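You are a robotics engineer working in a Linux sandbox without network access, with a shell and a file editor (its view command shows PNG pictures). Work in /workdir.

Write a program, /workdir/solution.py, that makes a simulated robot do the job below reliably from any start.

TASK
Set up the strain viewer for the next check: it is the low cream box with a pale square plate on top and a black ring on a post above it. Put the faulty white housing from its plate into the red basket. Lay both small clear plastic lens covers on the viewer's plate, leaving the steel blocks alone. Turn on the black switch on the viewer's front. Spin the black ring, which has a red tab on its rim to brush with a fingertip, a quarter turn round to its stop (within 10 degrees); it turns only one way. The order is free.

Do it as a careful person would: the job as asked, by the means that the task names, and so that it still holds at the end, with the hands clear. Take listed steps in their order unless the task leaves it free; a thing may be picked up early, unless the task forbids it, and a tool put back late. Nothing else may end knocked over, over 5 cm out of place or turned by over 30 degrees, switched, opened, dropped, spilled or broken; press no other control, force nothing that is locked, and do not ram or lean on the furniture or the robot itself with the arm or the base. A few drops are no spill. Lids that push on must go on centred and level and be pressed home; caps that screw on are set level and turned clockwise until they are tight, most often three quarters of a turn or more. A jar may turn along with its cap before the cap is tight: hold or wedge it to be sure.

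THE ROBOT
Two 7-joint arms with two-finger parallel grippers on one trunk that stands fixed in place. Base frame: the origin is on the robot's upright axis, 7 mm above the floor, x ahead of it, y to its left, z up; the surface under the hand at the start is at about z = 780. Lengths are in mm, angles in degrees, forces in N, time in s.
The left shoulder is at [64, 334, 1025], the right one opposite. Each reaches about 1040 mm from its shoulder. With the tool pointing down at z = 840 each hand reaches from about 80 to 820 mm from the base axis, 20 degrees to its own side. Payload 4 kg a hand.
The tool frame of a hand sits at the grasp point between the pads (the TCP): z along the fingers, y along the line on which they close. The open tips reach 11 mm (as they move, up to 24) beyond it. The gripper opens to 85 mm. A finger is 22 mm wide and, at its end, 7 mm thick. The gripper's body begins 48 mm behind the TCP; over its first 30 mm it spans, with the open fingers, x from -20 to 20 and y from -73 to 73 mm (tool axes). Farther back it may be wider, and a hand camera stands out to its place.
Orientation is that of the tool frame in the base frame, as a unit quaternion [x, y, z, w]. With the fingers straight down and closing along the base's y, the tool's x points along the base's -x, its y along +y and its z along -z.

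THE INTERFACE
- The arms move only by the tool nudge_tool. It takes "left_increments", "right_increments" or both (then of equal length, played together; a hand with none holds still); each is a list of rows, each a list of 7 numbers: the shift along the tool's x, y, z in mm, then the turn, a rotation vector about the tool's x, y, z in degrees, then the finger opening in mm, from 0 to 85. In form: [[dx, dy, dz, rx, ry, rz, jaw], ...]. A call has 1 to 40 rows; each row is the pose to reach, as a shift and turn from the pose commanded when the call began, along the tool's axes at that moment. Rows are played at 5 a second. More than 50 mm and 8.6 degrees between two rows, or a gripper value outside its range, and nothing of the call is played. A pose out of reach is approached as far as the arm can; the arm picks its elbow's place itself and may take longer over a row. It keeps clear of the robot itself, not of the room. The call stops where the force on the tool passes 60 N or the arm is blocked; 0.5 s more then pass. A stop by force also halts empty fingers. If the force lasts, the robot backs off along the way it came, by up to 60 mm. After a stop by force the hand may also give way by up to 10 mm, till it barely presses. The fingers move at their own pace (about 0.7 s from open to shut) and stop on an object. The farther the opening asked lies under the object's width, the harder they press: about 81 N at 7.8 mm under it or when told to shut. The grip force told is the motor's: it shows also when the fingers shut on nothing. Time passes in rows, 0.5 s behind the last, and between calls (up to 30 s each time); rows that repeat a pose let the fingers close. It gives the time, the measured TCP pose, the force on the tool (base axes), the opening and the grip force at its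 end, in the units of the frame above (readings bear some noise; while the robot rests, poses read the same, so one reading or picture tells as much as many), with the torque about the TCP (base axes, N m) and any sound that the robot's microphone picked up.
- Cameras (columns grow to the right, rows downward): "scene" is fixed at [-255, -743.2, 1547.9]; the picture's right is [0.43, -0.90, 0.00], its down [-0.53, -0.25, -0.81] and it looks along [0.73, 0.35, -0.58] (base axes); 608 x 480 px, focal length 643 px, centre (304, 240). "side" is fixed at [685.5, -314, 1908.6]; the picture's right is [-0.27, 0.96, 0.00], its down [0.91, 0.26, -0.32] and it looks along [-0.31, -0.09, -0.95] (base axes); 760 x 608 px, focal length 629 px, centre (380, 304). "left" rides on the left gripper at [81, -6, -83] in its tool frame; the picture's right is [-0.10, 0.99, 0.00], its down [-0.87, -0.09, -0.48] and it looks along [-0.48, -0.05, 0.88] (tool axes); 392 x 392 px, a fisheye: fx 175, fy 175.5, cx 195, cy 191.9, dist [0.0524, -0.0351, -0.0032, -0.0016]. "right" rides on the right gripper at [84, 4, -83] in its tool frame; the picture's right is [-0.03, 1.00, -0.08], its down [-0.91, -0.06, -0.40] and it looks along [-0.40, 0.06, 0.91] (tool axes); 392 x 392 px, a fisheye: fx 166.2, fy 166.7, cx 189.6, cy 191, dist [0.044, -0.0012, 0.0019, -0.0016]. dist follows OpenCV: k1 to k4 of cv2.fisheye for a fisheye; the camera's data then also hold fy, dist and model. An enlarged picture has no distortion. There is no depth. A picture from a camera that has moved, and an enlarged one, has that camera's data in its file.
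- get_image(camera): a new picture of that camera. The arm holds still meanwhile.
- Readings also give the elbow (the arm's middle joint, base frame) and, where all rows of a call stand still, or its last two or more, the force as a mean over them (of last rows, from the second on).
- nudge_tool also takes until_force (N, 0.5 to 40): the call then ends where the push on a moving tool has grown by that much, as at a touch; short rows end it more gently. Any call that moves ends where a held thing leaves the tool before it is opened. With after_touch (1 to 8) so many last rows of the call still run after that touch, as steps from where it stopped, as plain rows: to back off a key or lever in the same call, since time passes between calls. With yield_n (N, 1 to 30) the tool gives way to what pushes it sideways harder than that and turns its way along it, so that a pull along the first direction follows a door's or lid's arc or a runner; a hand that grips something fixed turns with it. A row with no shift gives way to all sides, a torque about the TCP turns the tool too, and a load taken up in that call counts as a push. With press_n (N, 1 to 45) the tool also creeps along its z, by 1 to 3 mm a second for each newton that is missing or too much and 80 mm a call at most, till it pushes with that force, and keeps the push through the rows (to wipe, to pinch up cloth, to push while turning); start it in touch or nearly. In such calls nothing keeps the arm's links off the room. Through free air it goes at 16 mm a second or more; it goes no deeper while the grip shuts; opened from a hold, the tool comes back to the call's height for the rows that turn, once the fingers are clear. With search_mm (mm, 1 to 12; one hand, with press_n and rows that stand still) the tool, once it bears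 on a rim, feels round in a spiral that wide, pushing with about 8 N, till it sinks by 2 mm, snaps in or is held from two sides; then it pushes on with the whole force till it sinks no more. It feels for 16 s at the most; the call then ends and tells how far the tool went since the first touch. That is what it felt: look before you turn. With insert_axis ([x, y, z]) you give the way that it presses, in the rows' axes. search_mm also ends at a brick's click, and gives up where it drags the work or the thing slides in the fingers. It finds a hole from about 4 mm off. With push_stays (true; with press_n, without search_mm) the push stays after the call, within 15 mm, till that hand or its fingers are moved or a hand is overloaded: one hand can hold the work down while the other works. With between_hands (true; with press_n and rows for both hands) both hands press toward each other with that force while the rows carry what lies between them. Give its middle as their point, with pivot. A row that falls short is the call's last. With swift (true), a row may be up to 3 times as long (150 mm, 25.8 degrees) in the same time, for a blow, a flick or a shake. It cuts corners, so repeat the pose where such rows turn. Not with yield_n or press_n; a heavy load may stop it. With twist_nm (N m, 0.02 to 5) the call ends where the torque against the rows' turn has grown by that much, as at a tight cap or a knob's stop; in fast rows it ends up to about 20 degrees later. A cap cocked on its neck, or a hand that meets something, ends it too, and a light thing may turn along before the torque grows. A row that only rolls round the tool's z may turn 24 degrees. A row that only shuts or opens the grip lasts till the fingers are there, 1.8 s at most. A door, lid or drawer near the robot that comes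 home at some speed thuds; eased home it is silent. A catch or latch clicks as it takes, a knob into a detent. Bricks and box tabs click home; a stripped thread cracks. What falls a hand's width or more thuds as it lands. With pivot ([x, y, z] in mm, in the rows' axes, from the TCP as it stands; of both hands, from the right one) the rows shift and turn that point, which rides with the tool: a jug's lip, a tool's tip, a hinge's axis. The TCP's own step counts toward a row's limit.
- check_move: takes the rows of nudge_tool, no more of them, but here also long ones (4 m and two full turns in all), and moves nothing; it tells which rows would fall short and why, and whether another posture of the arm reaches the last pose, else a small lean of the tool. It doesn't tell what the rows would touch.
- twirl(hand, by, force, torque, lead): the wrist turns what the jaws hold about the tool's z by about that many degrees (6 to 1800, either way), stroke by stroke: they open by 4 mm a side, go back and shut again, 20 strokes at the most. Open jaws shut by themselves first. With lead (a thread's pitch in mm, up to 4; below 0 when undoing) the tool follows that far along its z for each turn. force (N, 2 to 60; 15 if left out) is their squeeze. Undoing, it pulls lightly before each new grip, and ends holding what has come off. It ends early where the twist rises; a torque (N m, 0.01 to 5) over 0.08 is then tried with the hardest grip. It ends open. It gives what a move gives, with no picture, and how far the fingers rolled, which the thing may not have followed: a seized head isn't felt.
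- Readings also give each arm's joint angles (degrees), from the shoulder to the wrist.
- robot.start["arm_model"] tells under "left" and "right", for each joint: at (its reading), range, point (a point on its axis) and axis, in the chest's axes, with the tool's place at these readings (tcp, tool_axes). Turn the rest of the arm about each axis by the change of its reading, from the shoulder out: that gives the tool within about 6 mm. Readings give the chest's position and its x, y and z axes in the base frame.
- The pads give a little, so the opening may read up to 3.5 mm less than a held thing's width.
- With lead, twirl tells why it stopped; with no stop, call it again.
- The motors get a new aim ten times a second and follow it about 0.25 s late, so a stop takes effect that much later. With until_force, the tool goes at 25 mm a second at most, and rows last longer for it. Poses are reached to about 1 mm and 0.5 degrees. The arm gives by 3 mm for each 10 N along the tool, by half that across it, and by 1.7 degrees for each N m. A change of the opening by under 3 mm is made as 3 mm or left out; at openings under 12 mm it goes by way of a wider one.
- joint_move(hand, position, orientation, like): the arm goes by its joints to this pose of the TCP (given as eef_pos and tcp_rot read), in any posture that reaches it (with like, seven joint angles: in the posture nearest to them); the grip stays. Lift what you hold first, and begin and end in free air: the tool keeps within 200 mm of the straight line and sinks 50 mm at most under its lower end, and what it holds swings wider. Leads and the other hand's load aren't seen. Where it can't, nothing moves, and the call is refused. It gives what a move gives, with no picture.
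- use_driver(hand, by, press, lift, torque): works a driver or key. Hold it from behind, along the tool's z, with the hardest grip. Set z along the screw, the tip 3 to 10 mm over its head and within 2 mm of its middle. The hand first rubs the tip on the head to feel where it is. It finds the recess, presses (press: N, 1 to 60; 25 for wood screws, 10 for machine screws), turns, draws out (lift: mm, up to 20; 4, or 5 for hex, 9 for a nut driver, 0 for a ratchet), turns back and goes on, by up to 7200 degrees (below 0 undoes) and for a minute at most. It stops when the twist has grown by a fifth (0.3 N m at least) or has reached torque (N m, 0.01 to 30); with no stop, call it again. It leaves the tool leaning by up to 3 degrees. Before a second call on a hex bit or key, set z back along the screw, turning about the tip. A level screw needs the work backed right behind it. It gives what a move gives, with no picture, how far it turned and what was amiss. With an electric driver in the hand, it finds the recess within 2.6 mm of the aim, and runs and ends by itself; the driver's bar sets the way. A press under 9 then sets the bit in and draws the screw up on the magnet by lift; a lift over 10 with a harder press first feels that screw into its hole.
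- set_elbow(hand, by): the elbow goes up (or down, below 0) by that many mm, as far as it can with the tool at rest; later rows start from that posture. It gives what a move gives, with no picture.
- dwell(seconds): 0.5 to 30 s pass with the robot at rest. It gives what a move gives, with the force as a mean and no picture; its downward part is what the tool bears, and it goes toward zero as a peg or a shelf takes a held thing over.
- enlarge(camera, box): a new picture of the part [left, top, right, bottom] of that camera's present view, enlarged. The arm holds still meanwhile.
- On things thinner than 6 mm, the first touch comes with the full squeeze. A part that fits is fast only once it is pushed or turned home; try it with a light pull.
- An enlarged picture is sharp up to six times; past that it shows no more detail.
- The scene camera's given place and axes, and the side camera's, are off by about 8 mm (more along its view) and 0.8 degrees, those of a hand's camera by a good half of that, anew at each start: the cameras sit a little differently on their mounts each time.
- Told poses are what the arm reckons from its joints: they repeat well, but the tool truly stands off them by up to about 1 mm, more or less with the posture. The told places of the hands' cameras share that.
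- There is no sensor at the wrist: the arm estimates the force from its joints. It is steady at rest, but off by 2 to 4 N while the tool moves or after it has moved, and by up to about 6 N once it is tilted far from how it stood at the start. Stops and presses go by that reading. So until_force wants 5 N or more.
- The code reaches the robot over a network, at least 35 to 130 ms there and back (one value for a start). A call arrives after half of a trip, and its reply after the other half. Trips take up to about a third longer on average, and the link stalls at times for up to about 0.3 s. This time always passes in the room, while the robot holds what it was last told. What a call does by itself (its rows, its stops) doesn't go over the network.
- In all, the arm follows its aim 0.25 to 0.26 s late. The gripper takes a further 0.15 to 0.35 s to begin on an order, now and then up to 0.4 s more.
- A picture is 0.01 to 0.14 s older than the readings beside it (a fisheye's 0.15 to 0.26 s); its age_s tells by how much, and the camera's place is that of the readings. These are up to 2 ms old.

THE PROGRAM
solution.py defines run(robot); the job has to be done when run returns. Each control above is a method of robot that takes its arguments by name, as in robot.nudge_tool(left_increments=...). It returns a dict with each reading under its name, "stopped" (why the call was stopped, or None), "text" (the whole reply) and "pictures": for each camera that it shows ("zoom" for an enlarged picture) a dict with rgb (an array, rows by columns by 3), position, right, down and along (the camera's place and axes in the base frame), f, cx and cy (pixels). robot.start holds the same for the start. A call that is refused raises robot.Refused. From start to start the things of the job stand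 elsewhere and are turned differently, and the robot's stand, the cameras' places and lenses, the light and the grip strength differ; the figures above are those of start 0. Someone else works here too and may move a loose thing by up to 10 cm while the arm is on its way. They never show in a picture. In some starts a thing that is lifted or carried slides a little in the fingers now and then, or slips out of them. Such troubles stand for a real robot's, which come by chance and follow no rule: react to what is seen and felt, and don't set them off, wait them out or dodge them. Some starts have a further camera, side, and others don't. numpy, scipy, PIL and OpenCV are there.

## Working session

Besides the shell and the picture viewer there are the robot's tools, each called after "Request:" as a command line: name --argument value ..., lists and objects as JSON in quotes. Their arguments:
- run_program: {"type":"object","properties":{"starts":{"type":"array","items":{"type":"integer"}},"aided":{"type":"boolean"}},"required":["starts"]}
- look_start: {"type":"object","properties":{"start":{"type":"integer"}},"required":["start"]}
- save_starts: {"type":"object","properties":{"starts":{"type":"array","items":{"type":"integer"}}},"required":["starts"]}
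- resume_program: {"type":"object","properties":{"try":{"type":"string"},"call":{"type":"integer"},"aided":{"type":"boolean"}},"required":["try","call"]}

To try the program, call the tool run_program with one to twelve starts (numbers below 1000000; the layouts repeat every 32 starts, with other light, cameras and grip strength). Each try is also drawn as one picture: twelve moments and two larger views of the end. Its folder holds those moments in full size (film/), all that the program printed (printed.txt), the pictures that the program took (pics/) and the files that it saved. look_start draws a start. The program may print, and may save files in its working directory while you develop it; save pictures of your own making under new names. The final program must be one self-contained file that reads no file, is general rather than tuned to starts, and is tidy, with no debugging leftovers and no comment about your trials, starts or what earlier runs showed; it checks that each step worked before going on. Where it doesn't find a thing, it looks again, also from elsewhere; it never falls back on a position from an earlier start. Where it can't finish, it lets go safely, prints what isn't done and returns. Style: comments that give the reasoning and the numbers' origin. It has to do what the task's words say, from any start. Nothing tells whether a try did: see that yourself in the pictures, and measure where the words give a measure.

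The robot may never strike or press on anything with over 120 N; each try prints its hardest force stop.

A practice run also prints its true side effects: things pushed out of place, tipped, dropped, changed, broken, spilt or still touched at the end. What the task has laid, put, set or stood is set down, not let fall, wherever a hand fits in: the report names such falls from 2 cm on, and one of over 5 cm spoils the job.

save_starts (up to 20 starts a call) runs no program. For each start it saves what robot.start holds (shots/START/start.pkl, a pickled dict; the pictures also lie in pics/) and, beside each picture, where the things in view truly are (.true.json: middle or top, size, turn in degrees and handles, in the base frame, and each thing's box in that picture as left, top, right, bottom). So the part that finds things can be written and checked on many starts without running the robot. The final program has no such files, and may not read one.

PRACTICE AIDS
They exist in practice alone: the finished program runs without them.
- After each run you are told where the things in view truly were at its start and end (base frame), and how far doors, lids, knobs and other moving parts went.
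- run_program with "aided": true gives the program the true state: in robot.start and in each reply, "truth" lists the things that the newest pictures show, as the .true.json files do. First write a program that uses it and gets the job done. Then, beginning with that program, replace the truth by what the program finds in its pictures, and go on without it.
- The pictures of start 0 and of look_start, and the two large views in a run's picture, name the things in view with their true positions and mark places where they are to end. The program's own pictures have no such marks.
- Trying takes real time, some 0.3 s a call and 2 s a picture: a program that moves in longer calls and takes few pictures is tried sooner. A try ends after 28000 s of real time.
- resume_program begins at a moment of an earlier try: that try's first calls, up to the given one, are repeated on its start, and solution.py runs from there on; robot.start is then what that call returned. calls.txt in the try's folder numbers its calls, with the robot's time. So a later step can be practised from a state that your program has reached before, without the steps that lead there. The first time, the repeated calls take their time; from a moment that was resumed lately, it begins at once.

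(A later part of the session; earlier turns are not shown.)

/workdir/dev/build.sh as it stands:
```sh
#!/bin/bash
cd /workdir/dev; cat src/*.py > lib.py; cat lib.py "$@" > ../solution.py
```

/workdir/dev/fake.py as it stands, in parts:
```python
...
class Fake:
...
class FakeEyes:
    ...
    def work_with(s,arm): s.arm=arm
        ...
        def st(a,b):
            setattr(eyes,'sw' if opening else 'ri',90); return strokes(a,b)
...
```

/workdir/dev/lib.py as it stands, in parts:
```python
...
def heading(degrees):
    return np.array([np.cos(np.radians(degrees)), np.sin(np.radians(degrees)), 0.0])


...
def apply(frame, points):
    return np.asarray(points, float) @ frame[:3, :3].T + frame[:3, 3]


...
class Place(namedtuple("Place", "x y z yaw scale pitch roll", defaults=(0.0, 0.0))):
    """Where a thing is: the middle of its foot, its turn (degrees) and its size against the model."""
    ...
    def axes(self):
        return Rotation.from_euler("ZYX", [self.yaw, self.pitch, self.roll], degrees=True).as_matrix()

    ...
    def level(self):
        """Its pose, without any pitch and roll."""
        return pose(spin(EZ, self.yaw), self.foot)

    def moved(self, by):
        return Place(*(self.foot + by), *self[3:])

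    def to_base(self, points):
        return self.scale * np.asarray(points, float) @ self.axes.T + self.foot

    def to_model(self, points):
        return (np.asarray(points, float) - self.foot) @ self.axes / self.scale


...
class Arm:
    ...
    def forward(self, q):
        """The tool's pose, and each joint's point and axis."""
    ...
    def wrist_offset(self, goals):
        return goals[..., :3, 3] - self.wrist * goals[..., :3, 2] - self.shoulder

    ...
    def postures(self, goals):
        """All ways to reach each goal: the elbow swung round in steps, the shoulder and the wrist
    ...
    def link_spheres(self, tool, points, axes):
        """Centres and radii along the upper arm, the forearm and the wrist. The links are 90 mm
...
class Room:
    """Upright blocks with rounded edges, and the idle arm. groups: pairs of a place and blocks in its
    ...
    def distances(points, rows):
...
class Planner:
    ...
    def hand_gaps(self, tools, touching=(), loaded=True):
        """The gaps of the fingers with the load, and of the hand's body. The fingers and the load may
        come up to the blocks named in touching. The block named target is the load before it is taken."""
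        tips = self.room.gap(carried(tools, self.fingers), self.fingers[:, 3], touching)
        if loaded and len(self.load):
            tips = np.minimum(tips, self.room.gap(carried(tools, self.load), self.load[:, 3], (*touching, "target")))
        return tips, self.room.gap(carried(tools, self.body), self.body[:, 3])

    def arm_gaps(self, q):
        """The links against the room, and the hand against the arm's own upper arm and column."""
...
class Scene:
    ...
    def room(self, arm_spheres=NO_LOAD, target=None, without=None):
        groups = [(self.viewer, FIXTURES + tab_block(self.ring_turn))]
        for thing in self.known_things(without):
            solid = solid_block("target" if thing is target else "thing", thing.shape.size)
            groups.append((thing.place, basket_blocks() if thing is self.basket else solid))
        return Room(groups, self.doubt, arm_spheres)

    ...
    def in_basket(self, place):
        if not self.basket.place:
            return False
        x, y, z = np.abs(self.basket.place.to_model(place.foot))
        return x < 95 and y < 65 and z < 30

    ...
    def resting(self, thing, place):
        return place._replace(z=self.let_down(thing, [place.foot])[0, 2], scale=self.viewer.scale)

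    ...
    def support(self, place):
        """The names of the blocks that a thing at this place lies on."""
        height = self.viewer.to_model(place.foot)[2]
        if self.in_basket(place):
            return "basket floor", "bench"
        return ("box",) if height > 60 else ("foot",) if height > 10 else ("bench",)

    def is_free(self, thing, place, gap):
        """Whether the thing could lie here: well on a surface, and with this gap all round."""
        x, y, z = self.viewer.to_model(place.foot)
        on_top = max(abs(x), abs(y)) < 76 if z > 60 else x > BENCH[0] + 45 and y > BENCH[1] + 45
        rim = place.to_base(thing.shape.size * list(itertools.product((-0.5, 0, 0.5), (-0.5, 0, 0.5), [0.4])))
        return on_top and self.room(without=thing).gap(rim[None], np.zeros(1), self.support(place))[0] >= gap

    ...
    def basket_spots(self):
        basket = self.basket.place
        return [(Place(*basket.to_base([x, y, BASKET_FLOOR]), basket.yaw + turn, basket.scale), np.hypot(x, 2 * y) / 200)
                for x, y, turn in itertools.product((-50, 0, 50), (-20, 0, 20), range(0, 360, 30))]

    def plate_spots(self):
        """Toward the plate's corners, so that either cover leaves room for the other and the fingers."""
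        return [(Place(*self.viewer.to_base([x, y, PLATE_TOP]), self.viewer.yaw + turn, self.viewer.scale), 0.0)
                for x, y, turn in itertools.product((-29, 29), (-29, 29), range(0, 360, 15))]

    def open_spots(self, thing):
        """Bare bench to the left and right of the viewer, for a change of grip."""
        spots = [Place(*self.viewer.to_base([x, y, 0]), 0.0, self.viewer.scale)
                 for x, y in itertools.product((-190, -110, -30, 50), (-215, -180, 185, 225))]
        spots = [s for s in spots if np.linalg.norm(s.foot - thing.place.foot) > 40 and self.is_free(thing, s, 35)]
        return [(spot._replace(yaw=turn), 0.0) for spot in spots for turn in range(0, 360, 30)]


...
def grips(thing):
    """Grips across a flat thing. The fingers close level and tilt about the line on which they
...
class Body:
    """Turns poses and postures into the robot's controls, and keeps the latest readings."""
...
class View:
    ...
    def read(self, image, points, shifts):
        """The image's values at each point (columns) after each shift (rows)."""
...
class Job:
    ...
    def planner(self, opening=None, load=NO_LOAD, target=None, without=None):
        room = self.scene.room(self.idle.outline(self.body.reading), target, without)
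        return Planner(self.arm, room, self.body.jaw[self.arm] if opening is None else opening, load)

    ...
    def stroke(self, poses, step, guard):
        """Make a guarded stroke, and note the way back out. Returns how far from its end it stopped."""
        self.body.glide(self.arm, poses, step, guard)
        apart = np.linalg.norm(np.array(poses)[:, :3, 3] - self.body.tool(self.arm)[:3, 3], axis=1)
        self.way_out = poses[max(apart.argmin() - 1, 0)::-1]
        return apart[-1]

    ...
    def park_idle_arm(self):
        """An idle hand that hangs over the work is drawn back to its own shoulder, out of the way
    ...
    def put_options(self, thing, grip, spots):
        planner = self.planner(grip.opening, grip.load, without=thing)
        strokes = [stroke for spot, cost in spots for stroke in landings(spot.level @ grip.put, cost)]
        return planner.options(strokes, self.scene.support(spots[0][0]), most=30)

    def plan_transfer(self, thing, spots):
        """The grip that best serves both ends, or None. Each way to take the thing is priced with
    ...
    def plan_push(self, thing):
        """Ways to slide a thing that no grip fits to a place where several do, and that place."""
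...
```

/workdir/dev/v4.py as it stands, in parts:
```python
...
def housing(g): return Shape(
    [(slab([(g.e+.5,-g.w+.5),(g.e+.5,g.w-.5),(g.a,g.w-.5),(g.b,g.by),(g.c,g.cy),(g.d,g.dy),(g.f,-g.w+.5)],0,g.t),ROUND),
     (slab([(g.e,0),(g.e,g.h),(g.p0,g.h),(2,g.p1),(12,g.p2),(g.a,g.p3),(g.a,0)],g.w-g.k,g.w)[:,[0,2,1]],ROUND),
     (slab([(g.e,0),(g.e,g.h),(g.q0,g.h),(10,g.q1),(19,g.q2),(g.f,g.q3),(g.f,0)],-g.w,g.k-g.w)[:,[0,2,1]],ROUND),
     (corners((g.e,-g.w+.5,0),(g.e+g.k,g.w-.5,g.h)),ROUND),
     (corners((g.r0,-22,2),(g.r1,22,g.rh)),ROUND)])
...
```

View /workdir/runs/015_start64/film.png

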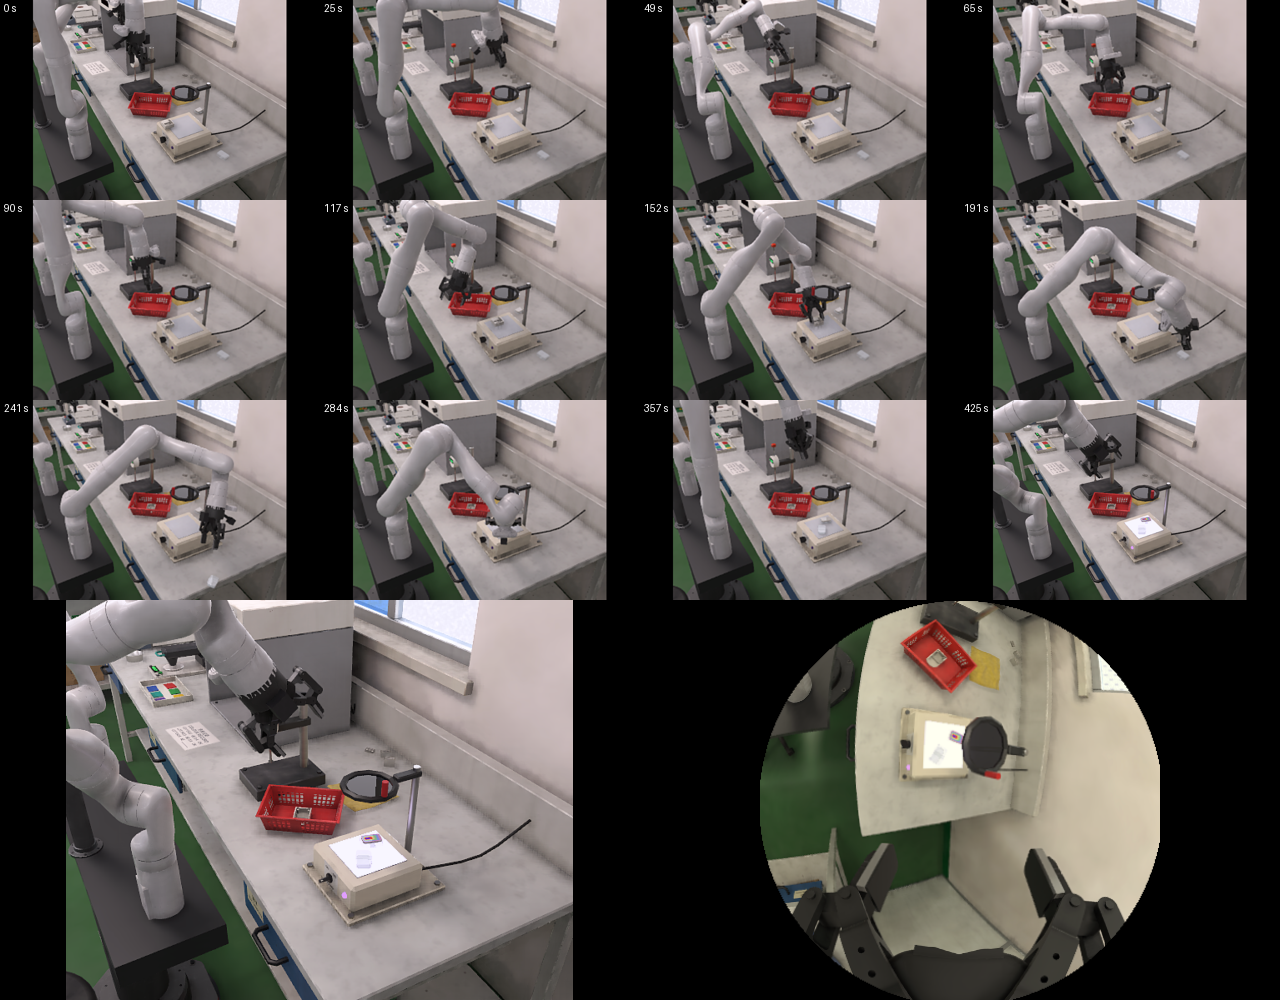

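```bash
cd /workdir/runs; cat 015_start67/printed.txt; grep -v measure_viewer 015_start67/trace.txt | cut -c1-200 | head -70
```

```text
Trying again: the arm was stopped on its way (stopped (right hand): the held thing left the tool; the commanded pose is now the measured one).
Trying again: the housing isn't seen where it was.
Could not put the faulty housing into the basket: the housing didn't get there in eight tries.
Could not put the faulty housing into the basket: the housing didn't get there in eight tries.
Not done: put the faulty housing into the basket.
0 #1 find_viewer True  [0.6] cpu 3
27 #11 find_near True bask at [-95.3 301.    0.1] yaw 137 sh 0 [0.5] cpu 0
27 #11 find_anywhere True bask at [-95.3 301.    0.1] yaw 137 sh 0 [0.78, 0.5] cpu 0
27 #13 find_near True hous at [ 40.8 -51.2  92. ] yaw 85 sh 0 [0.69] cpu 0
27 #13 find_anywhere True hous at [ 40.8 -51.2  92. ] yaw 85 sh 0 [0.75, 0.69] cpu 2
27 #20 find_near True lens at [-219.4  -77.9    0. ] yaw 152 sh 0 [0.63] cpu 0
27 #20 find_anywhere True lens at [-219.4  -77.9    0. ] yaw 152 sh 0 7 tiles [0.63, 0.56, 0.16, 0.14] cpu 6
27 #28 find_near True lens at [215.6 -16.8   0. ] yaw 204 sh 0 [0.7] cpu 0
27 #28 find_anywhere True lens at [215.6 -16.8   0. ] yaw 204 sh 0 8 tiles [0.7, 0.67, 0.15, 0.15] cpu 7
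27 #29 confirm True bask at [-98.1 298.2   0.1] yaw 140 sh 0 [0.62] cpu 0
27 #30 confirm True hous at [ 40.7 -51.2  92. ] yaw 85 sh 0 [0.71] cpu 0
48 #33 find_near True hous at [ 40.7 -51.8  92. ] yaw 86 sh 0 [0.71] cpu 0
48 #33 plan_transfer 10.7 tilt 44 w 50  cpu 5
56 #33 set_jaw 64.8 65.3  cpu 0
67 #35 confirm True hous at [ 40.7 -51.8  92. ] yaw 86 sh 0 [0.18, 0.64] cpu 0
72 #35 stroke 0.5  cpu 0
74 #35 set_jaw 45.3 49.6  cpu 0
87 #35   ! joint_move stopped (right hand): the held thing left the tool; the commanded pose is now the measured F [2.2, -3.0, -0.7] w 43.2 dq 2 []
89 #35 set_jaw 64.8 65.3  cpu 0
91 #35 set_jaw 85.0 85.3  cpu 0
94 #38 find_near False hous at [-205.2  -32.9   -1.8] yaw 127 sh 0 [0.06] cpu 1
94 #40 find_near True hous at [-155.2  -78.    -0. ] yaw 324 sh 0 [0.65] cpu 1
94 #40 find_anywhere True hous at [-155.2  -78.    -0. ] yaw 324 sh 0 [0.55, 0.65] cpu 2
104 #42 find_near True hous at [-156.8  -76.4   -0.3] yaw 324 sh 0 [0.6] cpu 0
104 #42 plan_transfer None  cpu 1
104 #42 plan_transfer None  cpu 1
104 #42 plan_push [-200.5  -11.9   -0.3]  cpu 2
111 #42 set_jaw 0.0 0.0  cpu 0
116 #43 confirm True hous at [-156.7  -76.5   -0.4] yaw 324 sh 0 [0.77] cpu 0
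125 #43 stroke 0.2  cpu 0
129 #43 set_jaw 85.0 85.3  cpu 0
132 #45 find_near True hous at [-206.2  -11.9    0. ] yaw 143 sh 0 [0.42] cpu 0
132 #45 plan_transfer None  cpu 1
132 #45 plan_transfer None  cpu 1
132 #45 plan_push [-189.    11.4    0. ]  cpu 3
140 #45 set_jaw 0.0 0.0  cpu 0
142 #47 confirm False hous at [-206.2  -11.9    0. ] yaw 143 sh 0 [0.24, 0.04] cpu 0
148 #47 stroke 0.6  cpu 0
153 #47 set_jaw 85.0 85.3  cpu 0
156 #49 find_near False hous at [-189.    11.4    0.1] yaw 143 sh 0 [0.34] cpu 1
156 #51 find_near True hous at [-160.9  -23.5    0. ] yaw 309 sh 0 [0.68] cpu 1
156 #51 find_anywhere True hous at [-160.9  -23.5    0. ] yaw 309 sh 0 [0.57, 0.68] cpu 2
166 #54 find_near True hous at [-160.1  -25.5   -0. ] yaw 308 sh 0 [0.49] cpu 0
166 #54 plan_transfer None  cpu 1
166 #54 plan_transfer None  cpu 1
166 #54 plan_push [-177.9   -2.6   -0. ]  cpu 2
172 #54 set_jaw 0.0 0.0  cpu 0
176 #55 confirm True hous at [-160.3  -25.2    0.1] yaw 308 sh 0 [0.46] cpu 0
181 #55 stroke 0.9  cpu 0
186 #55 set_jaw 85.0 85.3  cpu 0
189 #58 find_near False hous at [-177.8   -2.8    0. ] yaw 308 sh 0 [0.14] cpu 1
189 #60 find_near True hous at [-160.1  -24.     0.2] yaw 309 sh 0 [0.52] cpu 0
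189 #60 find_anywhere True hous at [-160.1  -24.     0.2] yaw 309 sh 0 [0.57, 0.52] cpu 2
197 #63 find_near True hous at [-160.3  -22.8    0. ] yaw 309 sh 0 [0.81] cpu 0
197 #63 plan_transfer None  cpu 1
197 #63 plan_transfer None  cpu 1
197 #63 plan_push [-178.7   -0.3    0. ]  cpu 1
203 #63 set_jaw 0.0 0.0  cpu 0
208 #64 confirm True hous at [-160.2  -22.8    0.1] yaw 310 sh 0 [0.55] cpu 0
214 #64 stroke 0.4  cpu 0
218 #64 set_jaw 85.0 85.3  cpu 0
222 #67 find_near False hous at [-178.7   -0.3    0. ] yaw 309 sh 0 [0.18] cpu 0
222 #69 find_near True hous at [-159.9  -23.1   -0.1] yaw 309 sh 0 [0.55] cpu 0
222 #69 find_anywhere True hous at [-159.9  -23.1   -0.1] yaw 309 sh 0 [0.66, 0.55] cpu 2
232 #71 find_near True hous at [-161.   -22.9    0. ] yaw 310 sh 0 [0.86] cpu 0
232 #71 plan_transfer None  cpu 1
232 #71 plan_transfer None  cpu 1
232 #71 plan_push [-179.5   -0.5    0. ]  cpu 2
238 #71 set_jaw 0.0 0.0  cpu 0
244 #72 confirm True hous at [-160.9  -22.8   -0.2] yaw 310 sh 0 [0.56] cpu 0
```

View /workdir/runs/015_start67/film.png

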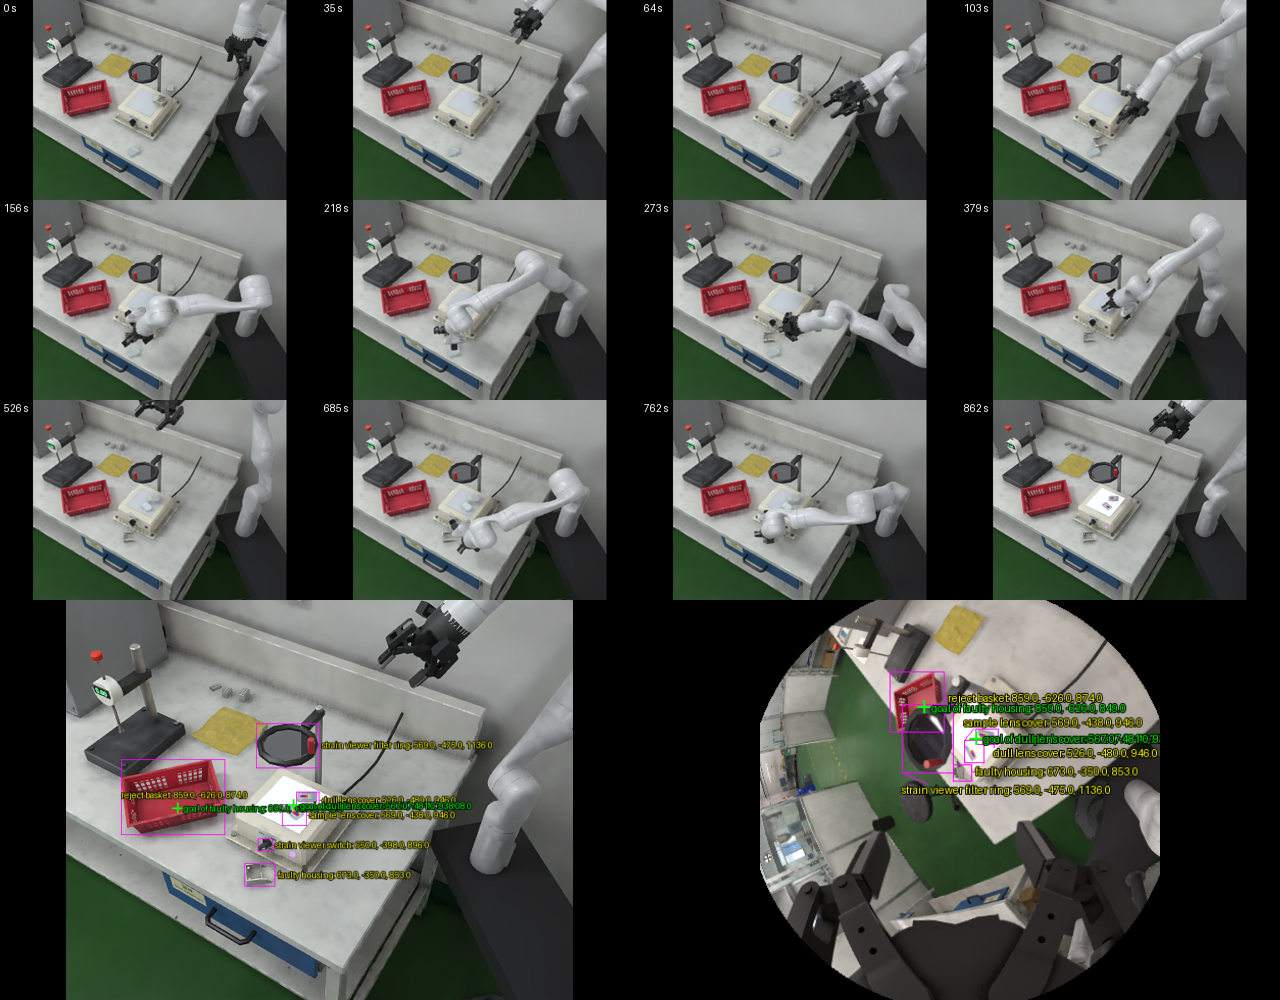

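```bash
cd /workdir/runs; cat 015_start71/printed.txt; grep -v measure_viewer 015_start71/trace.txt | cut -c1-200 | head -60; cat ../dev/fake.py
```

```text
Could not lay the other lens cover on the plate: the hand can't get at the lens cover.
Could not lay the other lens cover on the plate: the hand can't get at the lens cover.
Not done: lay the other lens cover on the plate.
0 #1 find_viewer True  [0.73] cpu 7
11 #1   ! joint_move None F [0.6, -0.5, 0.9] w 85.1 dq 9 []
30 #20 find_near True bask at [-29.3 329.7  -0.2] yaw 27 sh 0 [0.58] cpu 0
30 #20 find_anywhere True bask at [-29.3 329.7  -0.2] yaw 27 sh 0 [0.21, 0.28, 0.11, 0.59, 0.58] cpu 2
30 #22 find_near True hous at [47.5 46.1 91.7] yaw 132 sh 0 [0.61] cpu 1
30 #22 find_anywhere True hous at [47.5 46.1 91.7] yaw 132 sh 0 [0.6, 0.61] cpu 2
30 #26 find_near True lens at [  38.7 -175.1    0. ] yaw 109 sh 0 [0.72] cpu 0
30 #26 find_anywhere True lens at [  38.7 -175.1    0. ] yaw 109 sh 0 [0.11, 0.05, 0.58, 0.72] cpu 3
30 #32 find_near True lens at [190.5 -17.4   0.1] yaw 3 sh 0 [0.74] cpu 0
30 #32 find_anywhere True lens at [190.5 -17.4   0.1] yaw 3 sh 0 6 tiles [0.79, 0.74, 0.16, 0.13] cpu 5
30 #33 confirm True bask at [-29.1 329.8  -0.3] yaw 27 sh 0 [0.5] cpu 0
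30 #34 confirm True hous at [47.5 46.2 91.6] yaw 133 sh 0 [0.55] cpu 0
53 #37 find_near True hous at [47.9 46.3 92.1] yaw 132 sh 0 [0.62] cpu 1
53 #37 plan_transfer 7.2 tilt 37 w 46  cpu 3
59 #37 set_jaw 71.2 71.3  cpu 0
69 #38 confirm True hous at [49.1 45.9 92.1] yaw 131 sh 0 [0.56] cpu 0
74 #38 stroke 0.6  cpu 0
76 #38 set_jaw 41.3 48.8  cpu 0
82 #39 confirm True bask at [-28.8 329.9  -0.2] yaw 27 sh 0 [0.39] cpu 0
88 #39   ! nudge_tool stopped in row 26 (right hand): the force on the tool changed by as much as was asked; the F [-0.4, -0.2, 1.0] w 48.4 dq 0 []
88 #39 stroke 3.9  cpu 0
91 #39 set_jaw 71.2 71.3  cpu 0
96 #39 set_jaw 85.0 85.1  cpu 0
100 #42 find_near True hous at [-30.6 328.6   3.9] yaw 143 sh 0 [0.77] cpu 1
100 #44 confirm True lens at [  38.8 -174.1    1.1] yaw 110 sh 0 [0.0, 0.72] cpu 0
112 #46 find_near True lens at [  38.4 -174.8    0.1] yaw 110 sh 0 [0.74] cpu 0
112 #46 plan_transfer 5.9 tilt 44 w 51  cpu 3
118 #46 set_jaw 65.8 66.0  cpu 0
126 #47 confirm True lens at [  38.9 -174.6   -0.8] yaw 110 sh 0 [0.44] cpu 0
130 #47 stroke 0.8  cpu 0
133 #47 set_jaw 46.3 49.5  cpu 0
145 #47   ! nudge_tool stopped in row 22 (right hand): the force on the tool changed by as much as was asked; the F [-3.0, -0.7, -1.1] w 49.5 dq 0 []
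145 #47 stroke 4.8  cpu 0
147 #47 set_jaw 65.8 65.6  cpu 0
152 #47 set_jaw 85.0 85.1  cpu 0
156 #50 find_near True lens at [-29.3 -30.   92.1] yaw 135 sh 0 [0.63] cpu 0
156 #52 confirm True lens at [189.2 -17.1   1.3] yaw 3 sh 0 [0.09, 0.72] cpu 0
169 #55 find_near True lens at [191.2 -16.4   0.3] yaw 2 sh 0 [0.81] cpu 0
169 #55 plan_transfer None  cpu 1
169 #55 plan_transfer None  cpu 1
169 #57 confirm True bask at [-29.7 330.3  -0.2] yaw 27 sh 0 [0.0, 0.43] cpu 0
169 #58 confirm True hous at [-30.5 328.5   4.3] yaw 143 sh 0 [0.56] cpu 0
169 #59 confirm True lens at [-28.9 -29.9  91.9] yaw 135 sh 0 [0.69] cpu 0
169 #60 confirm True lens at [191.2 -16.5   0.4] yaw 2 sh 0 [0.8] cpu 0
193 #63 find_near True lens at [190.9 -16.7   0.3] yaw 2 sh 0 [0.8] cpu 0
193 #63 plan_transfer None  cpu 1
193 #63 plan_transfer None  cpu 1
193 #65 ring_turn 0.2 true [] [0.9] cpu 0
215 #65 set_jaw 0.0 0.0  cpu 0
224 #65 stroke 0.1  cpu 0
237 #65   ! nudge_tool None F [-14.0, 1.4, 0.5] w 0.0 dq 0 []
241 #66 ring_turn 90.1 true [] [0.81] cpu 0
241 #66 switch_turn None true []  cpu 0
244 #66 set_jaw 85.0 85.1  cpu 0
251 #68 switch_turn -0.0 true [] [0.67] cpu 0
254 #68 set_jaw 50.0 49.9  cpu 0
261 #68 stroke 0.7  cpu 0
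264 #68   ! nudge_tool None F [-1.7, 7.7, -6.0] w 51.3 dq 0 []
267 #68   ! nudge_tool None F [-1.8, 7.8, -4.6] w 51.3 dq 0 []
268 #68   ! nudge_tool None F [-1.2, 8.5, -4.1] w 51.3 dq 0 []
"""kinematic stand-in for the robot and the eyes, to test the planning offline"""
import sys,copy,time
from truths import truth,start
exec(open('lib.py').read())
class Fake:
    class Refused(Exception): pass
    def __init__(s,n):
        s.start=start(n); s.T=truth(n); s.arms={h:Arm(h,s.start) for h in('left','right')}
        s.q={h:a.read_joints(s.start) for h,a in s.arms.items()}; s.w=dict(left=85,right=85); s.t=0; s.held=None
    def reply(s):
        r=dict(stopped=None,text='',time=round(s.t))
        for h,a in s.arms.items():
            P=a.forward(s.q[h])[0][0]; r.update({h+'_eef_pos':P[:3,3],h+'_tcp_rot':Rotation.from_matrix(P[:3,:3]).as_quat(),h+'_joint angles':np.degrees(s.q[h]),h+'_width':s.w[h],h+'_ft_force':[0,0,0]})
        return r
    def joint_move(s,hand,position,orientation,like):
        s.t+=.8+np.abs(np.degrees(s.q[hand])-like).max()/20; s.q[hand]=np.radians(like); return s.reply()
    def nudge_tool(s,until_force=None,**k):
        (key,rows),=k.items(); h=key.split('_')[0]; a=s.arms[h]; P=a.forward(s.q[h])[0][0]; s.t+=.5+.2*len(rows)
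        for r in rows:
            G=P@pose(Rotation.from_rotvec(r[3:6],degrees=True).as_matrix(),r[:3]); q,ok=a.follow(s.q[h][None],G[None]); s.q[h]=q[0]
            if not ok[0] or a.slack(q)[0]<0: print('  FAKE: out of reach')
        s.w[h]=r[6]; return s.reply()
class FakeEyes:
    hand=fixed=None
    def __init__(s,R,body):
        s.body=body; s.scene=c=Scene(); T=R.T; k=T['reject basket']['size'][0]/236; st=T['strain viewer stage']
        c.viewer=Place(*st['top'][:2],st['top'][2]-92*k,st['yaw']+90,k); s.sw=s.ri=0
        for t,n in {c.housing:'faulty housing',c.basket:'reject basket',c.covers[0]:'sample lens cover',c.covers[1]:'dull lens cover'}.items():
            d=T[n]; t.place=Place(*d['centre'][:2],d['foot_top_z'][0],d['yaw'],k); t.shape=t.kind.shapes[int(d['tilt']>90)]
    def work_with(s,arm): s.arm=arm
    def __getattr__(s,n): return lambda *a:True
    def switch_turn(s): return s.sw if faces_switch(s.scene.viewer,(s.body.tool(s.arm)@s.arm.camera)[:3,3]) else None
    def ring_turn(s): s.scene.ring_turn=s.ri; return s.ri
def fake_run(n,seed=None):
    R=Fake(n); body=Body(R); eyes=FakeEyes(R,body); job=Job(body,eyes); sc=eyes.scene; notes=[]
    if seed is not None:
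        rg=np.random.default_rng(seed+100*n); sc.doubt=0
        for t in (sc.housing,*sc.covers):
            if seed>=10: t.shape=t.kind.shapes[-1]
            for _ in range(50):
                p=sc.resting(t,t.place.moved(rg.uniform(30,100)*heading(rg.uniform(0,360)))._replace(yaw=rg.uniform(-180,180)))
                if sc.is_free(t,p,8): t.place=p; break
        sc.doubt=60
    job.holding=lambda: R.held is not None
    sj=body.set_jaw
    def set_jaw(arm,o):
        R.held=1 if job.way_out and o<body.jaw[arm] and o>0 else None
        return sj(arm,o)
    body.set_jaw=set_jaw
    where=[(*np.round(sc.viewer.to_model(t.place.foot)[:2]).astype(int).tolist(),round(t.place.yaw-sc.viewer.yaw)) for t in (sc.housing,*sc.covers)]
    wc=job.work_control
    def work(read,strokes,opening,touch):
        def st(a,b):
            setattr(eyes,'sw' if opening else 'ri',90); return strokes(a,b)
        return wc(read,st,opening,touch)
    job.work_control=work
    pt=job.plan_transfer
    def plan(t,spots):
        r=pt(t,spots); notes.append(t.kind.name[0]+(f'{r.cost:.0f}' if r else '-')); return r
    job.plan_transfer=plan
    t0=time.time(); job.run(); print('  LAYOUT',n,seed,where,*notes,'sim',round(R.t),'cpu',round(time.time()-t0),flush=True)
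if __name__=='__main__':
    for a in sys.argv[1:]:
        fake_run(*map(int,a.split(':')))
```

View /workdir/runs/015_start71/film.png

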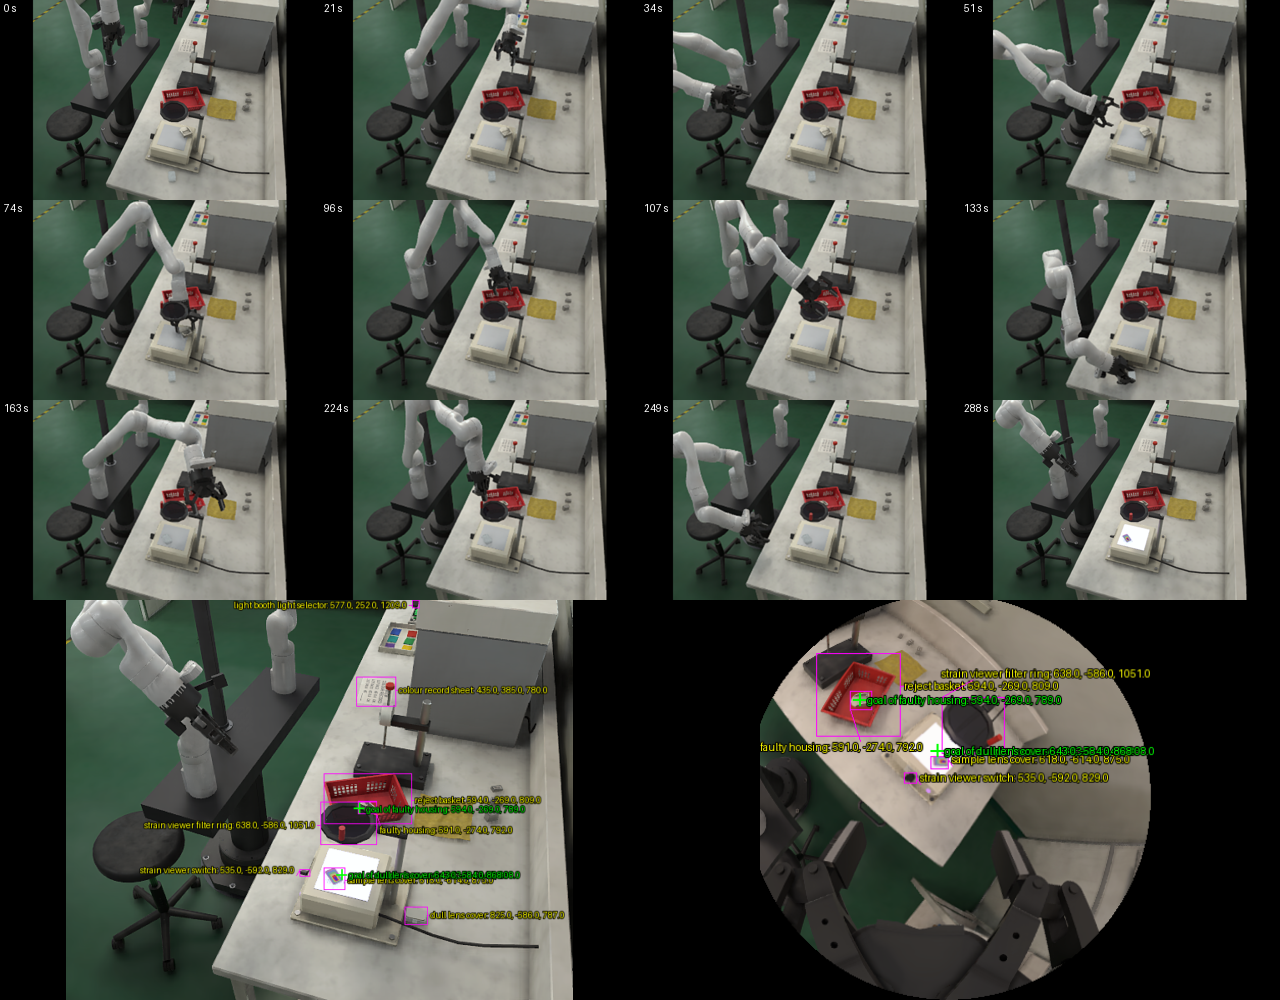

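```bash
cd /workdir/dev; cat > st.py <<'EOF'
"""offline stress test: can the planner get one thing from an odd place to its goal?  st.py mode first last [seed]"""
import sys,time,io,contextlib
src=open('fake.py').read().split("def fake_run")[0]; exec(src)
def setup(n):
    R=Fake(n); body=Body(R); eyes=FakeEyes(R,body); job=Job(body,eyes); sc=eyes.scene; sc.doubt=0
    job.arm,job.idle=sorted(body.arms,key=lambda a:np.linalg.norm(a.shoulder-sc.viewer.foot)); eyes.work_with(job.arm)
    job.park_idle_arm(); return job
def case(job,mode,k,rg):
    sc=job.scene; t=(sc.housing,*sc.covers)[k]
    if k: sc.housing.place=sc.basket_spots()[48][0]
    if mode=='same':
        t.place=t.place.moved([*rg.normal(0,1,2),0])._replace(yaw=t.place.yaw+rg.normal(0,1)); return t
    for _ in range(300):
        if mode=='move': p=t.place.moved(rg.uniform(45,100)*heading(rg.uniform(0,360)))
        else:
            t.shape=t.kind.shapes[rg.choice([0,0,1,2] if k==0 else [0,1])] if mode=='fall' else t.kind.shapes[-1-rg.integers(2)]
            p=t.place._replace(yaw=rg.uniform(-180,180)); p=p.moved(sc.viewer.to_base([rg.uniform(-215,280),rg.uniform(-250,300),0])-p.foot)
        q=sc.resting(t,p)
        if mode=='move' and abs(q.z-p.z)>5: continue
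        if sc.is_free(t,q,2) and not sc.in_basket(q): t.place=q; break
    return t
def solve(job,t,spots):
    sc=job.scene; notes=''
    for _ in range(5):
        if job.plan_transfer(t,spots): return notes+'T'
        op=sc.open_spots(t)
        if tr:=job.plan_transfer(t,op):
            o=job.put_options(t,tr.grip,op)[0]; f=o.stroke.poses[-1]@np.linalg.inv(tr.grip.put)
            t.place=sc.resting(t,Place(*f[:3,3],np.degrees(np.arctan2(f[1,0],f[0,0])),t.place.scale)); t.shape=tr.grip.laid; notes+='r'; continue
        try: t.place=job.plan_push(t)[1]; notes+='p'
        except Trouble: return notes+'X'
    return notes+'X'
def build(mode,n,k,seed):
    job=setup(n); t=case(job,mode,k,np.random.default_rng([n,k,seed])); return job,t,(job.scene.plate_spots() if k else job.scene.basket_spots())
if __name__=='__main__':
    mode=sys.argv[1]; seed=int(sys.argv[4]) if len(sys.argv)>4 else 0
    for n in range(int(sys.argv[2]),int(sys.argv[3])):
        for k in range(3):
            job,t,spots=build(mode,n,k,seed); sc=job.scene
            w=(*np.round(sc.viewer.to_model(t.place.foot)).astype(int).tolist(),round(t.place.yaw-sc.viewer.yaw)%360,t.kind.shapes.index(t.shape)); d=np.linalg.norm((t.place.foot-job.arm.shoulder)[:2])
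            t0=time.time(); r=solve(job,t,spots); print(mode,n,k,seed,r,w,'reach',round(d),'cpu',round(time.time()-t0),flush=True)
EOF
export OMP_NUM_THREADS=1 OPENBLAS_NUM_THREADS=1; ./build.sh dbg.py
(timeout 560 python3 st.py move 0 32 > st_move.txt 2>&1 &) ; timeout 560 python3 st.py fall 0 32 > st_fall.txt 2>&1; wc -l st_*.txt; grep -v ' T (' st_move.txt st_fall.txt
```

```text
  93 st_fall.txt
  96 st_move.txt
 189 total
st_move.txt:move 7 2 0 X (197, -66, 0, 2, 0) reach 832 cpu 10
st_move.txt:move 10 2 0 X (183, -19, 0, 278, 0) reach 660 cpu 26
st_move.txt:move 27 0 0 rT (-74, 73, 92, 313, 0) reach 641 cpu 6
st_move.txt:move 28 2 0 rT (197, 79, 0, 192, 0) reach 632 cpu 12
st_fall.txt:fall 2 0 0 pT (188, -199, 0, 289, 2) reach 789 cpu 69
st_fall.txt:fall 3 0 0 prT (-1, 13, 92, 349, 0) reach 542 cpu 37
st_fall.txt:fall 7 0 0 X (217, -247, 0, 284, 1) reach 935 cpu 31
st_fall.txt:fall 12 2 0 rT (-139, 131, 0, 206, 1) reach 360 cpu 11
st_fall.txt:fall 14 2 0 X (207, -127, 0, 61, 0) reach 819 cpu 15
st_fall.txt:fall 18 2 0 X (121, -112, 14, 33, 0) reach 782 cpu 16
st_fall.txt:fall 29 1 0 pT (175, 132, 0, 330, 1) reach 624 cpu 11
```

```bash
cd /workdir/dev; cat > why.py <<'EOF'
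import sys,collections
a=sys.argv[1:]; sys.argv=['x']; exec(open('st.py').read().split("if __name__")[0])
def blockers(room,c,r):
    d=Room.distances(c,room.rows)-r[:,None]; i,j=np.unravel_index(d.argmin(),d.shape); return f'{room.names[j]}:{i}:{d.min():.0f}'
for spec in a:
    mode,n,k,seed=spec.split(':'); job,t,spots=build(mode,int(n),int(k),int(seed)); sc=job.scene; arm=job.arm
    print(spec,sc.viewer.to_model(t.place.foot).round(),round(t.place.yaw-sc.viewer.yaw),'shoulder',sc.viewer.to_model(arm.shoulder).round(),round(sc.viewer.scale,2),'arm',round(arm.upper),round(arm.fore),round(arm.wrist))
    rows=[]
    for g in grips(t):
        pl=job.planner(g.opening,g.load,target=t); P=t.place.level@g.take
        reach=np.linalg.norm(arm.wrist_offset(P))-(arm.upper+arm.fore-3)
        tips,body=(x[0] for x in pl.hand_gaps(P[None],sc.support(t.place),False))
        z=-sc.viewer.axes.T@P[:3,2]; s=f'lean {np.degrees(np.arctan2(z[1],z[0])):.0f} tilt {np.degrees(np.arccos(z[2])):.0f} w {g.width:.0f} op {g.opening:.0f} reach {reach:.0f} tips {tips:.0f} body {blockers(pl.room,apply(P,pl.body[:,:3]),pl.body[:,3])}'; ag=-50
        if reach<0:
            q,_=arm.postures(P[None])
            if len(q):
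                G=np.min(pl.arm_gaps(q),axis=0); ag=G.max(); c,r=arm.link_spheres(*arm.forward(q[G.argmax()])); s+=' arm '+blockers(pl.room,c[0],r)
        rows.append((min(-reach,tips,body,ag),s))
    for m,s in sorted(rows)[::-1][:8]: print('  ',round(m),s)
EOF
export OMP_NUM_THREADS=1 OPENBLAS_NUM_THREADS=1; python3 why.py same:7:2:0 move:7:2:0 move:10:2:0 fall:7:0:0 fall:14:2:0 fall:18:2:0 fall:2:0:0
```

```text
same:7:2:0 [191. -16.  -0.] 1 shoulder [-591.  308.  256.] 0.95 arm 421 314 310
   -10 lean 111 tilt 30 w 51 op 74 reach -23 tips -8 body post:3:-10 arm ring:8:55
   -10 lean 111 tilt 30 w 51 op 74 reach -23 tips -8 body post:25:-10 arm ring:8:55
   -11 lean 111 tilt 57 w 51 op 74 reach -76 tips -10 body post:5:-11 arm basket:11:62
   -11 lean 111 tilt 57 w 51 op 74 reach -76 tips -6 body post:5:-11 arm basket:11:61
   -11 lean 111 tilt 37 w 51 op 74 reach -41 tips -8 body post:6:-11 arm ring:10:63
   -11 lean 111 tilt 37 w 51 op 74 reach -41 tips -8 body post:22:-11 arm ring:10:63
   -11 lean 111 tilt 44 w 51 op 74 reach -57 tips -9 body post:2:-11 arm box:13:62
   -11 lean 111 tilt 44 w 51 op 74 reach -57 tips -9 body post:24:-11 arm box:13:62
move:7:2:0 [197. -66.   0.] 2 shoulder [-591.  308.  256.] 0.95 arm 421 314 310
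   -4 lean -158 tilt 37 w 34 op 64 reach -17 tips 8 body box:53:-4 arm ring:10:8
   -9 lean 102 tilt 44 w 51 op 71 reach -13 tips -8 body post:4:-9 arm ring:8:66
   -9 lean 102 tilt 44 w 51 op 71 reach -13 tips -8 body post:26:-9 arm ring:8:66
   -10 lean 102 tilt 37 w 51 op 71 reach -0 tips -10 body post:26:-3 arm post:13:59
   -10 lean 102 tilt 37 w 51 op 71 reach -0 tips -10 body post:16:-3 arm post:13:59
   -11 lean -158 tilt 44 w 34 op 64 reach -32 tips 6 body box:10:-11 arm ring:10:16
   -11 lean 102 tilt 57 w 51 op 71 reach -28 tips -7 body post:7:-11 arm box:13:66
   -11 lean 112 tilt 30 w 51 op 74 reach -8 tips -11 body post:39:-9 arm post:12:22
move:10:2:0 [183. -19.   0.] -82 shoulder [-445.  248.  237.] 0.97 arm 421 314 309
   -1 lean 8 tilt 5 w 52 op 67 reach -41 tips 0 body post:33:-1 arm post:9:9
   -1 lean 18 tilt 5 w 52 op 72 reach -44 tips -1 body post:33:3 arm post:9:11
   -3 lean -2 tilt 5 w 52 op 72 reach -39 tips -3 body lead:0:-2 arm post:9:7
   -6 lean 78 tilt 57 w 34 op 65 reach -68 tips -6 body post:5:10 arm gauge:5:98
   -7 lean 28 tilt 5 w 52 op 75 reach -47 tips -7 body lead:0:6 arm post:9:13
   -7 lean -12 tilt 5 w 52 op 75 reach -38 tips -4 body lead:0:-7 arm post:9:6
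   -7 lean 88 tilt 57 w 34 op 58 reach -115 tips -7 body post:5:-2 arm gauge:5:82
   -8 lean -102 tilt 20 w 34 op 65 reach -37 tips -8 body post:2:-3 arm ring:7:12
fall:7:0:0 [ 217. -247.    0.] -76 shoulder [-591.  308.  256.] 0.95 arm 421 314 310
   -16 lean 124 tilt 57 w 46 op 80 reach -42 tips 12 body box:40:2 arm post:10:-16
   -16 lean 124 tilt 57 w 46 op 80 reach -42 tips 12 body foot:52:-15 arm post:10:-16
   -17 lean 124 tilt 57 w 46 op 80 reach -41 tips 12 body box:40:0 arm post:10:-17
   -17 lean 124 tilt 64 w 46 op 80 reach -55 tips 12 body box:41:-17 arm post:12:-1
   -18 lean 124 tilt 57 w 46 op 80 reach -41 tips 12 body bench:47:-18 arm post:10:-17
   -19 lean 124 tilt 64 w 46 op 80 reach -52 tips 12 body box:41:-19 arm post:12:-1
   -23 lean 124 tilt 50 w 46 op 80 reach -24 tips 11 body box:40:20 arm post:10:-23
   -23 lean 124 tilt 50 w 46 op 80 reach -24 tips 11 body foot:46:-14 arm post:10:-23
fall:14:2:0 [ 207. -127.    0.] 61 shoulder [-536.  358.  291.] 0.92 arm 421 314 310
   -7 lean 151 tilt 20 w 49 op 64 reach -21 tips -7 body lead:19:0 arm tab:7:-1
   -9 lean 161 tilt 20 w 49 op 69 reach -18 tips -9 body lead:19:2 arm tab:7:-4
   -11 lean 141 tilt 20 w 49 op 69 reach -21 tips -6 body lead:19:2 arm tab:7:-11
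   -11 lean 141 tilt 20 w 49 op 69 reach -21 tips -6 body box:46:-9 arm tab:7:-11
   -11 lean 171 tilt 20 w 49 op 73 reach -10 tips -11 body lead:19:2 arm tab:7:-9
   -11 lean 171 tilt 20 w 49 op 73 reach -10 tips -11 body box:50:-10 arm tab:7:-9
   -13 lean 171 tilt 30 w 49 op 73 reach -56 tips -12 body lead:19:-1 arm ring:12:-13
   -13 lean 171 tilt 30 w 49 op 73 reach -56 tips -12 body box:50:-13 arm ring:12:-13
fall:18:2:0 [ 121. -112.   14.] 33 shoulder [-543.  363.  243.] 0.96 arm 421 314 309
   -22 lean 103 tilt 30 w 51 op 75 reach -57 tips -4 body post:42:-22 arm post:12:-18
   -22 lean 103 tilt 30 w 51 op 75 reach -57 tips -4 body post:42:-22 arm post:12:-18
   -22 lean -147 tilt 57 w 34 op 49 reach -5 tips -14 body box:2:-22 arm box:8:89
   -22 lean -147 tilt 57 w 34 op 49 reach -5 tips -14 body box:24:-22 arm box:8:89
   -23 lean -147 tilt 57 w 34 op 49 reach -5 tips -13 body box:2:-23 arm box:8:86
   -23 lean -147 tilt 57 w 34 op 49 reach -5 tips -13 body box:24:-23 arm box:8:86
   -24 lean -167 tilt 20 w 34 op 65 reach -12 tips -12 body box:5:-24 arm ring:12:19
   -24 lean -167 tilt 20 w 34 op 65 reach -12 tips -12 body box:21:-24 arm ring:12:19
fall:2:0:0 [ 188. -199.    0.] -71 shoulder [-432.  214.  147.] 1.06 arm 421 314 310
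   -1 lean 89 tilt 44 w 51 op 85 reach -38 tips 10 body lead:15:5 arm post:9:-1
   -2 lean 129 tilt 44 w 51 op 85 reach -148 tips 10 body box:39:4 arm post:10:-2
   -4 lean 89 tilt 50 w 51 op 85 reach -47 tips 11 body lead:15:-4 arm post:12:9
   -7 lean 89 tilt 50 w 51 op 85 reach -47 tips 10 body lead:15:-7 arm post:12:8
   -9 lean 129 tilt 50 w 51 op 85 reach -173 tips 11 body box:39:-9 arm post:10:3
   -12 lean 119 tilt 57 w 51 op 78 reach -171 tips 10 body box:40:-12 arm post:12:-8
   -12 lean 129 tilt 50 w 51 op 85 reach -172 tips 10 body box:39:-12 arm post:10:3
   -12 lean 89 tilt 57 w 51 op 85 reach -55 tips 10 body lead:44:-12 arm post:13:16
```

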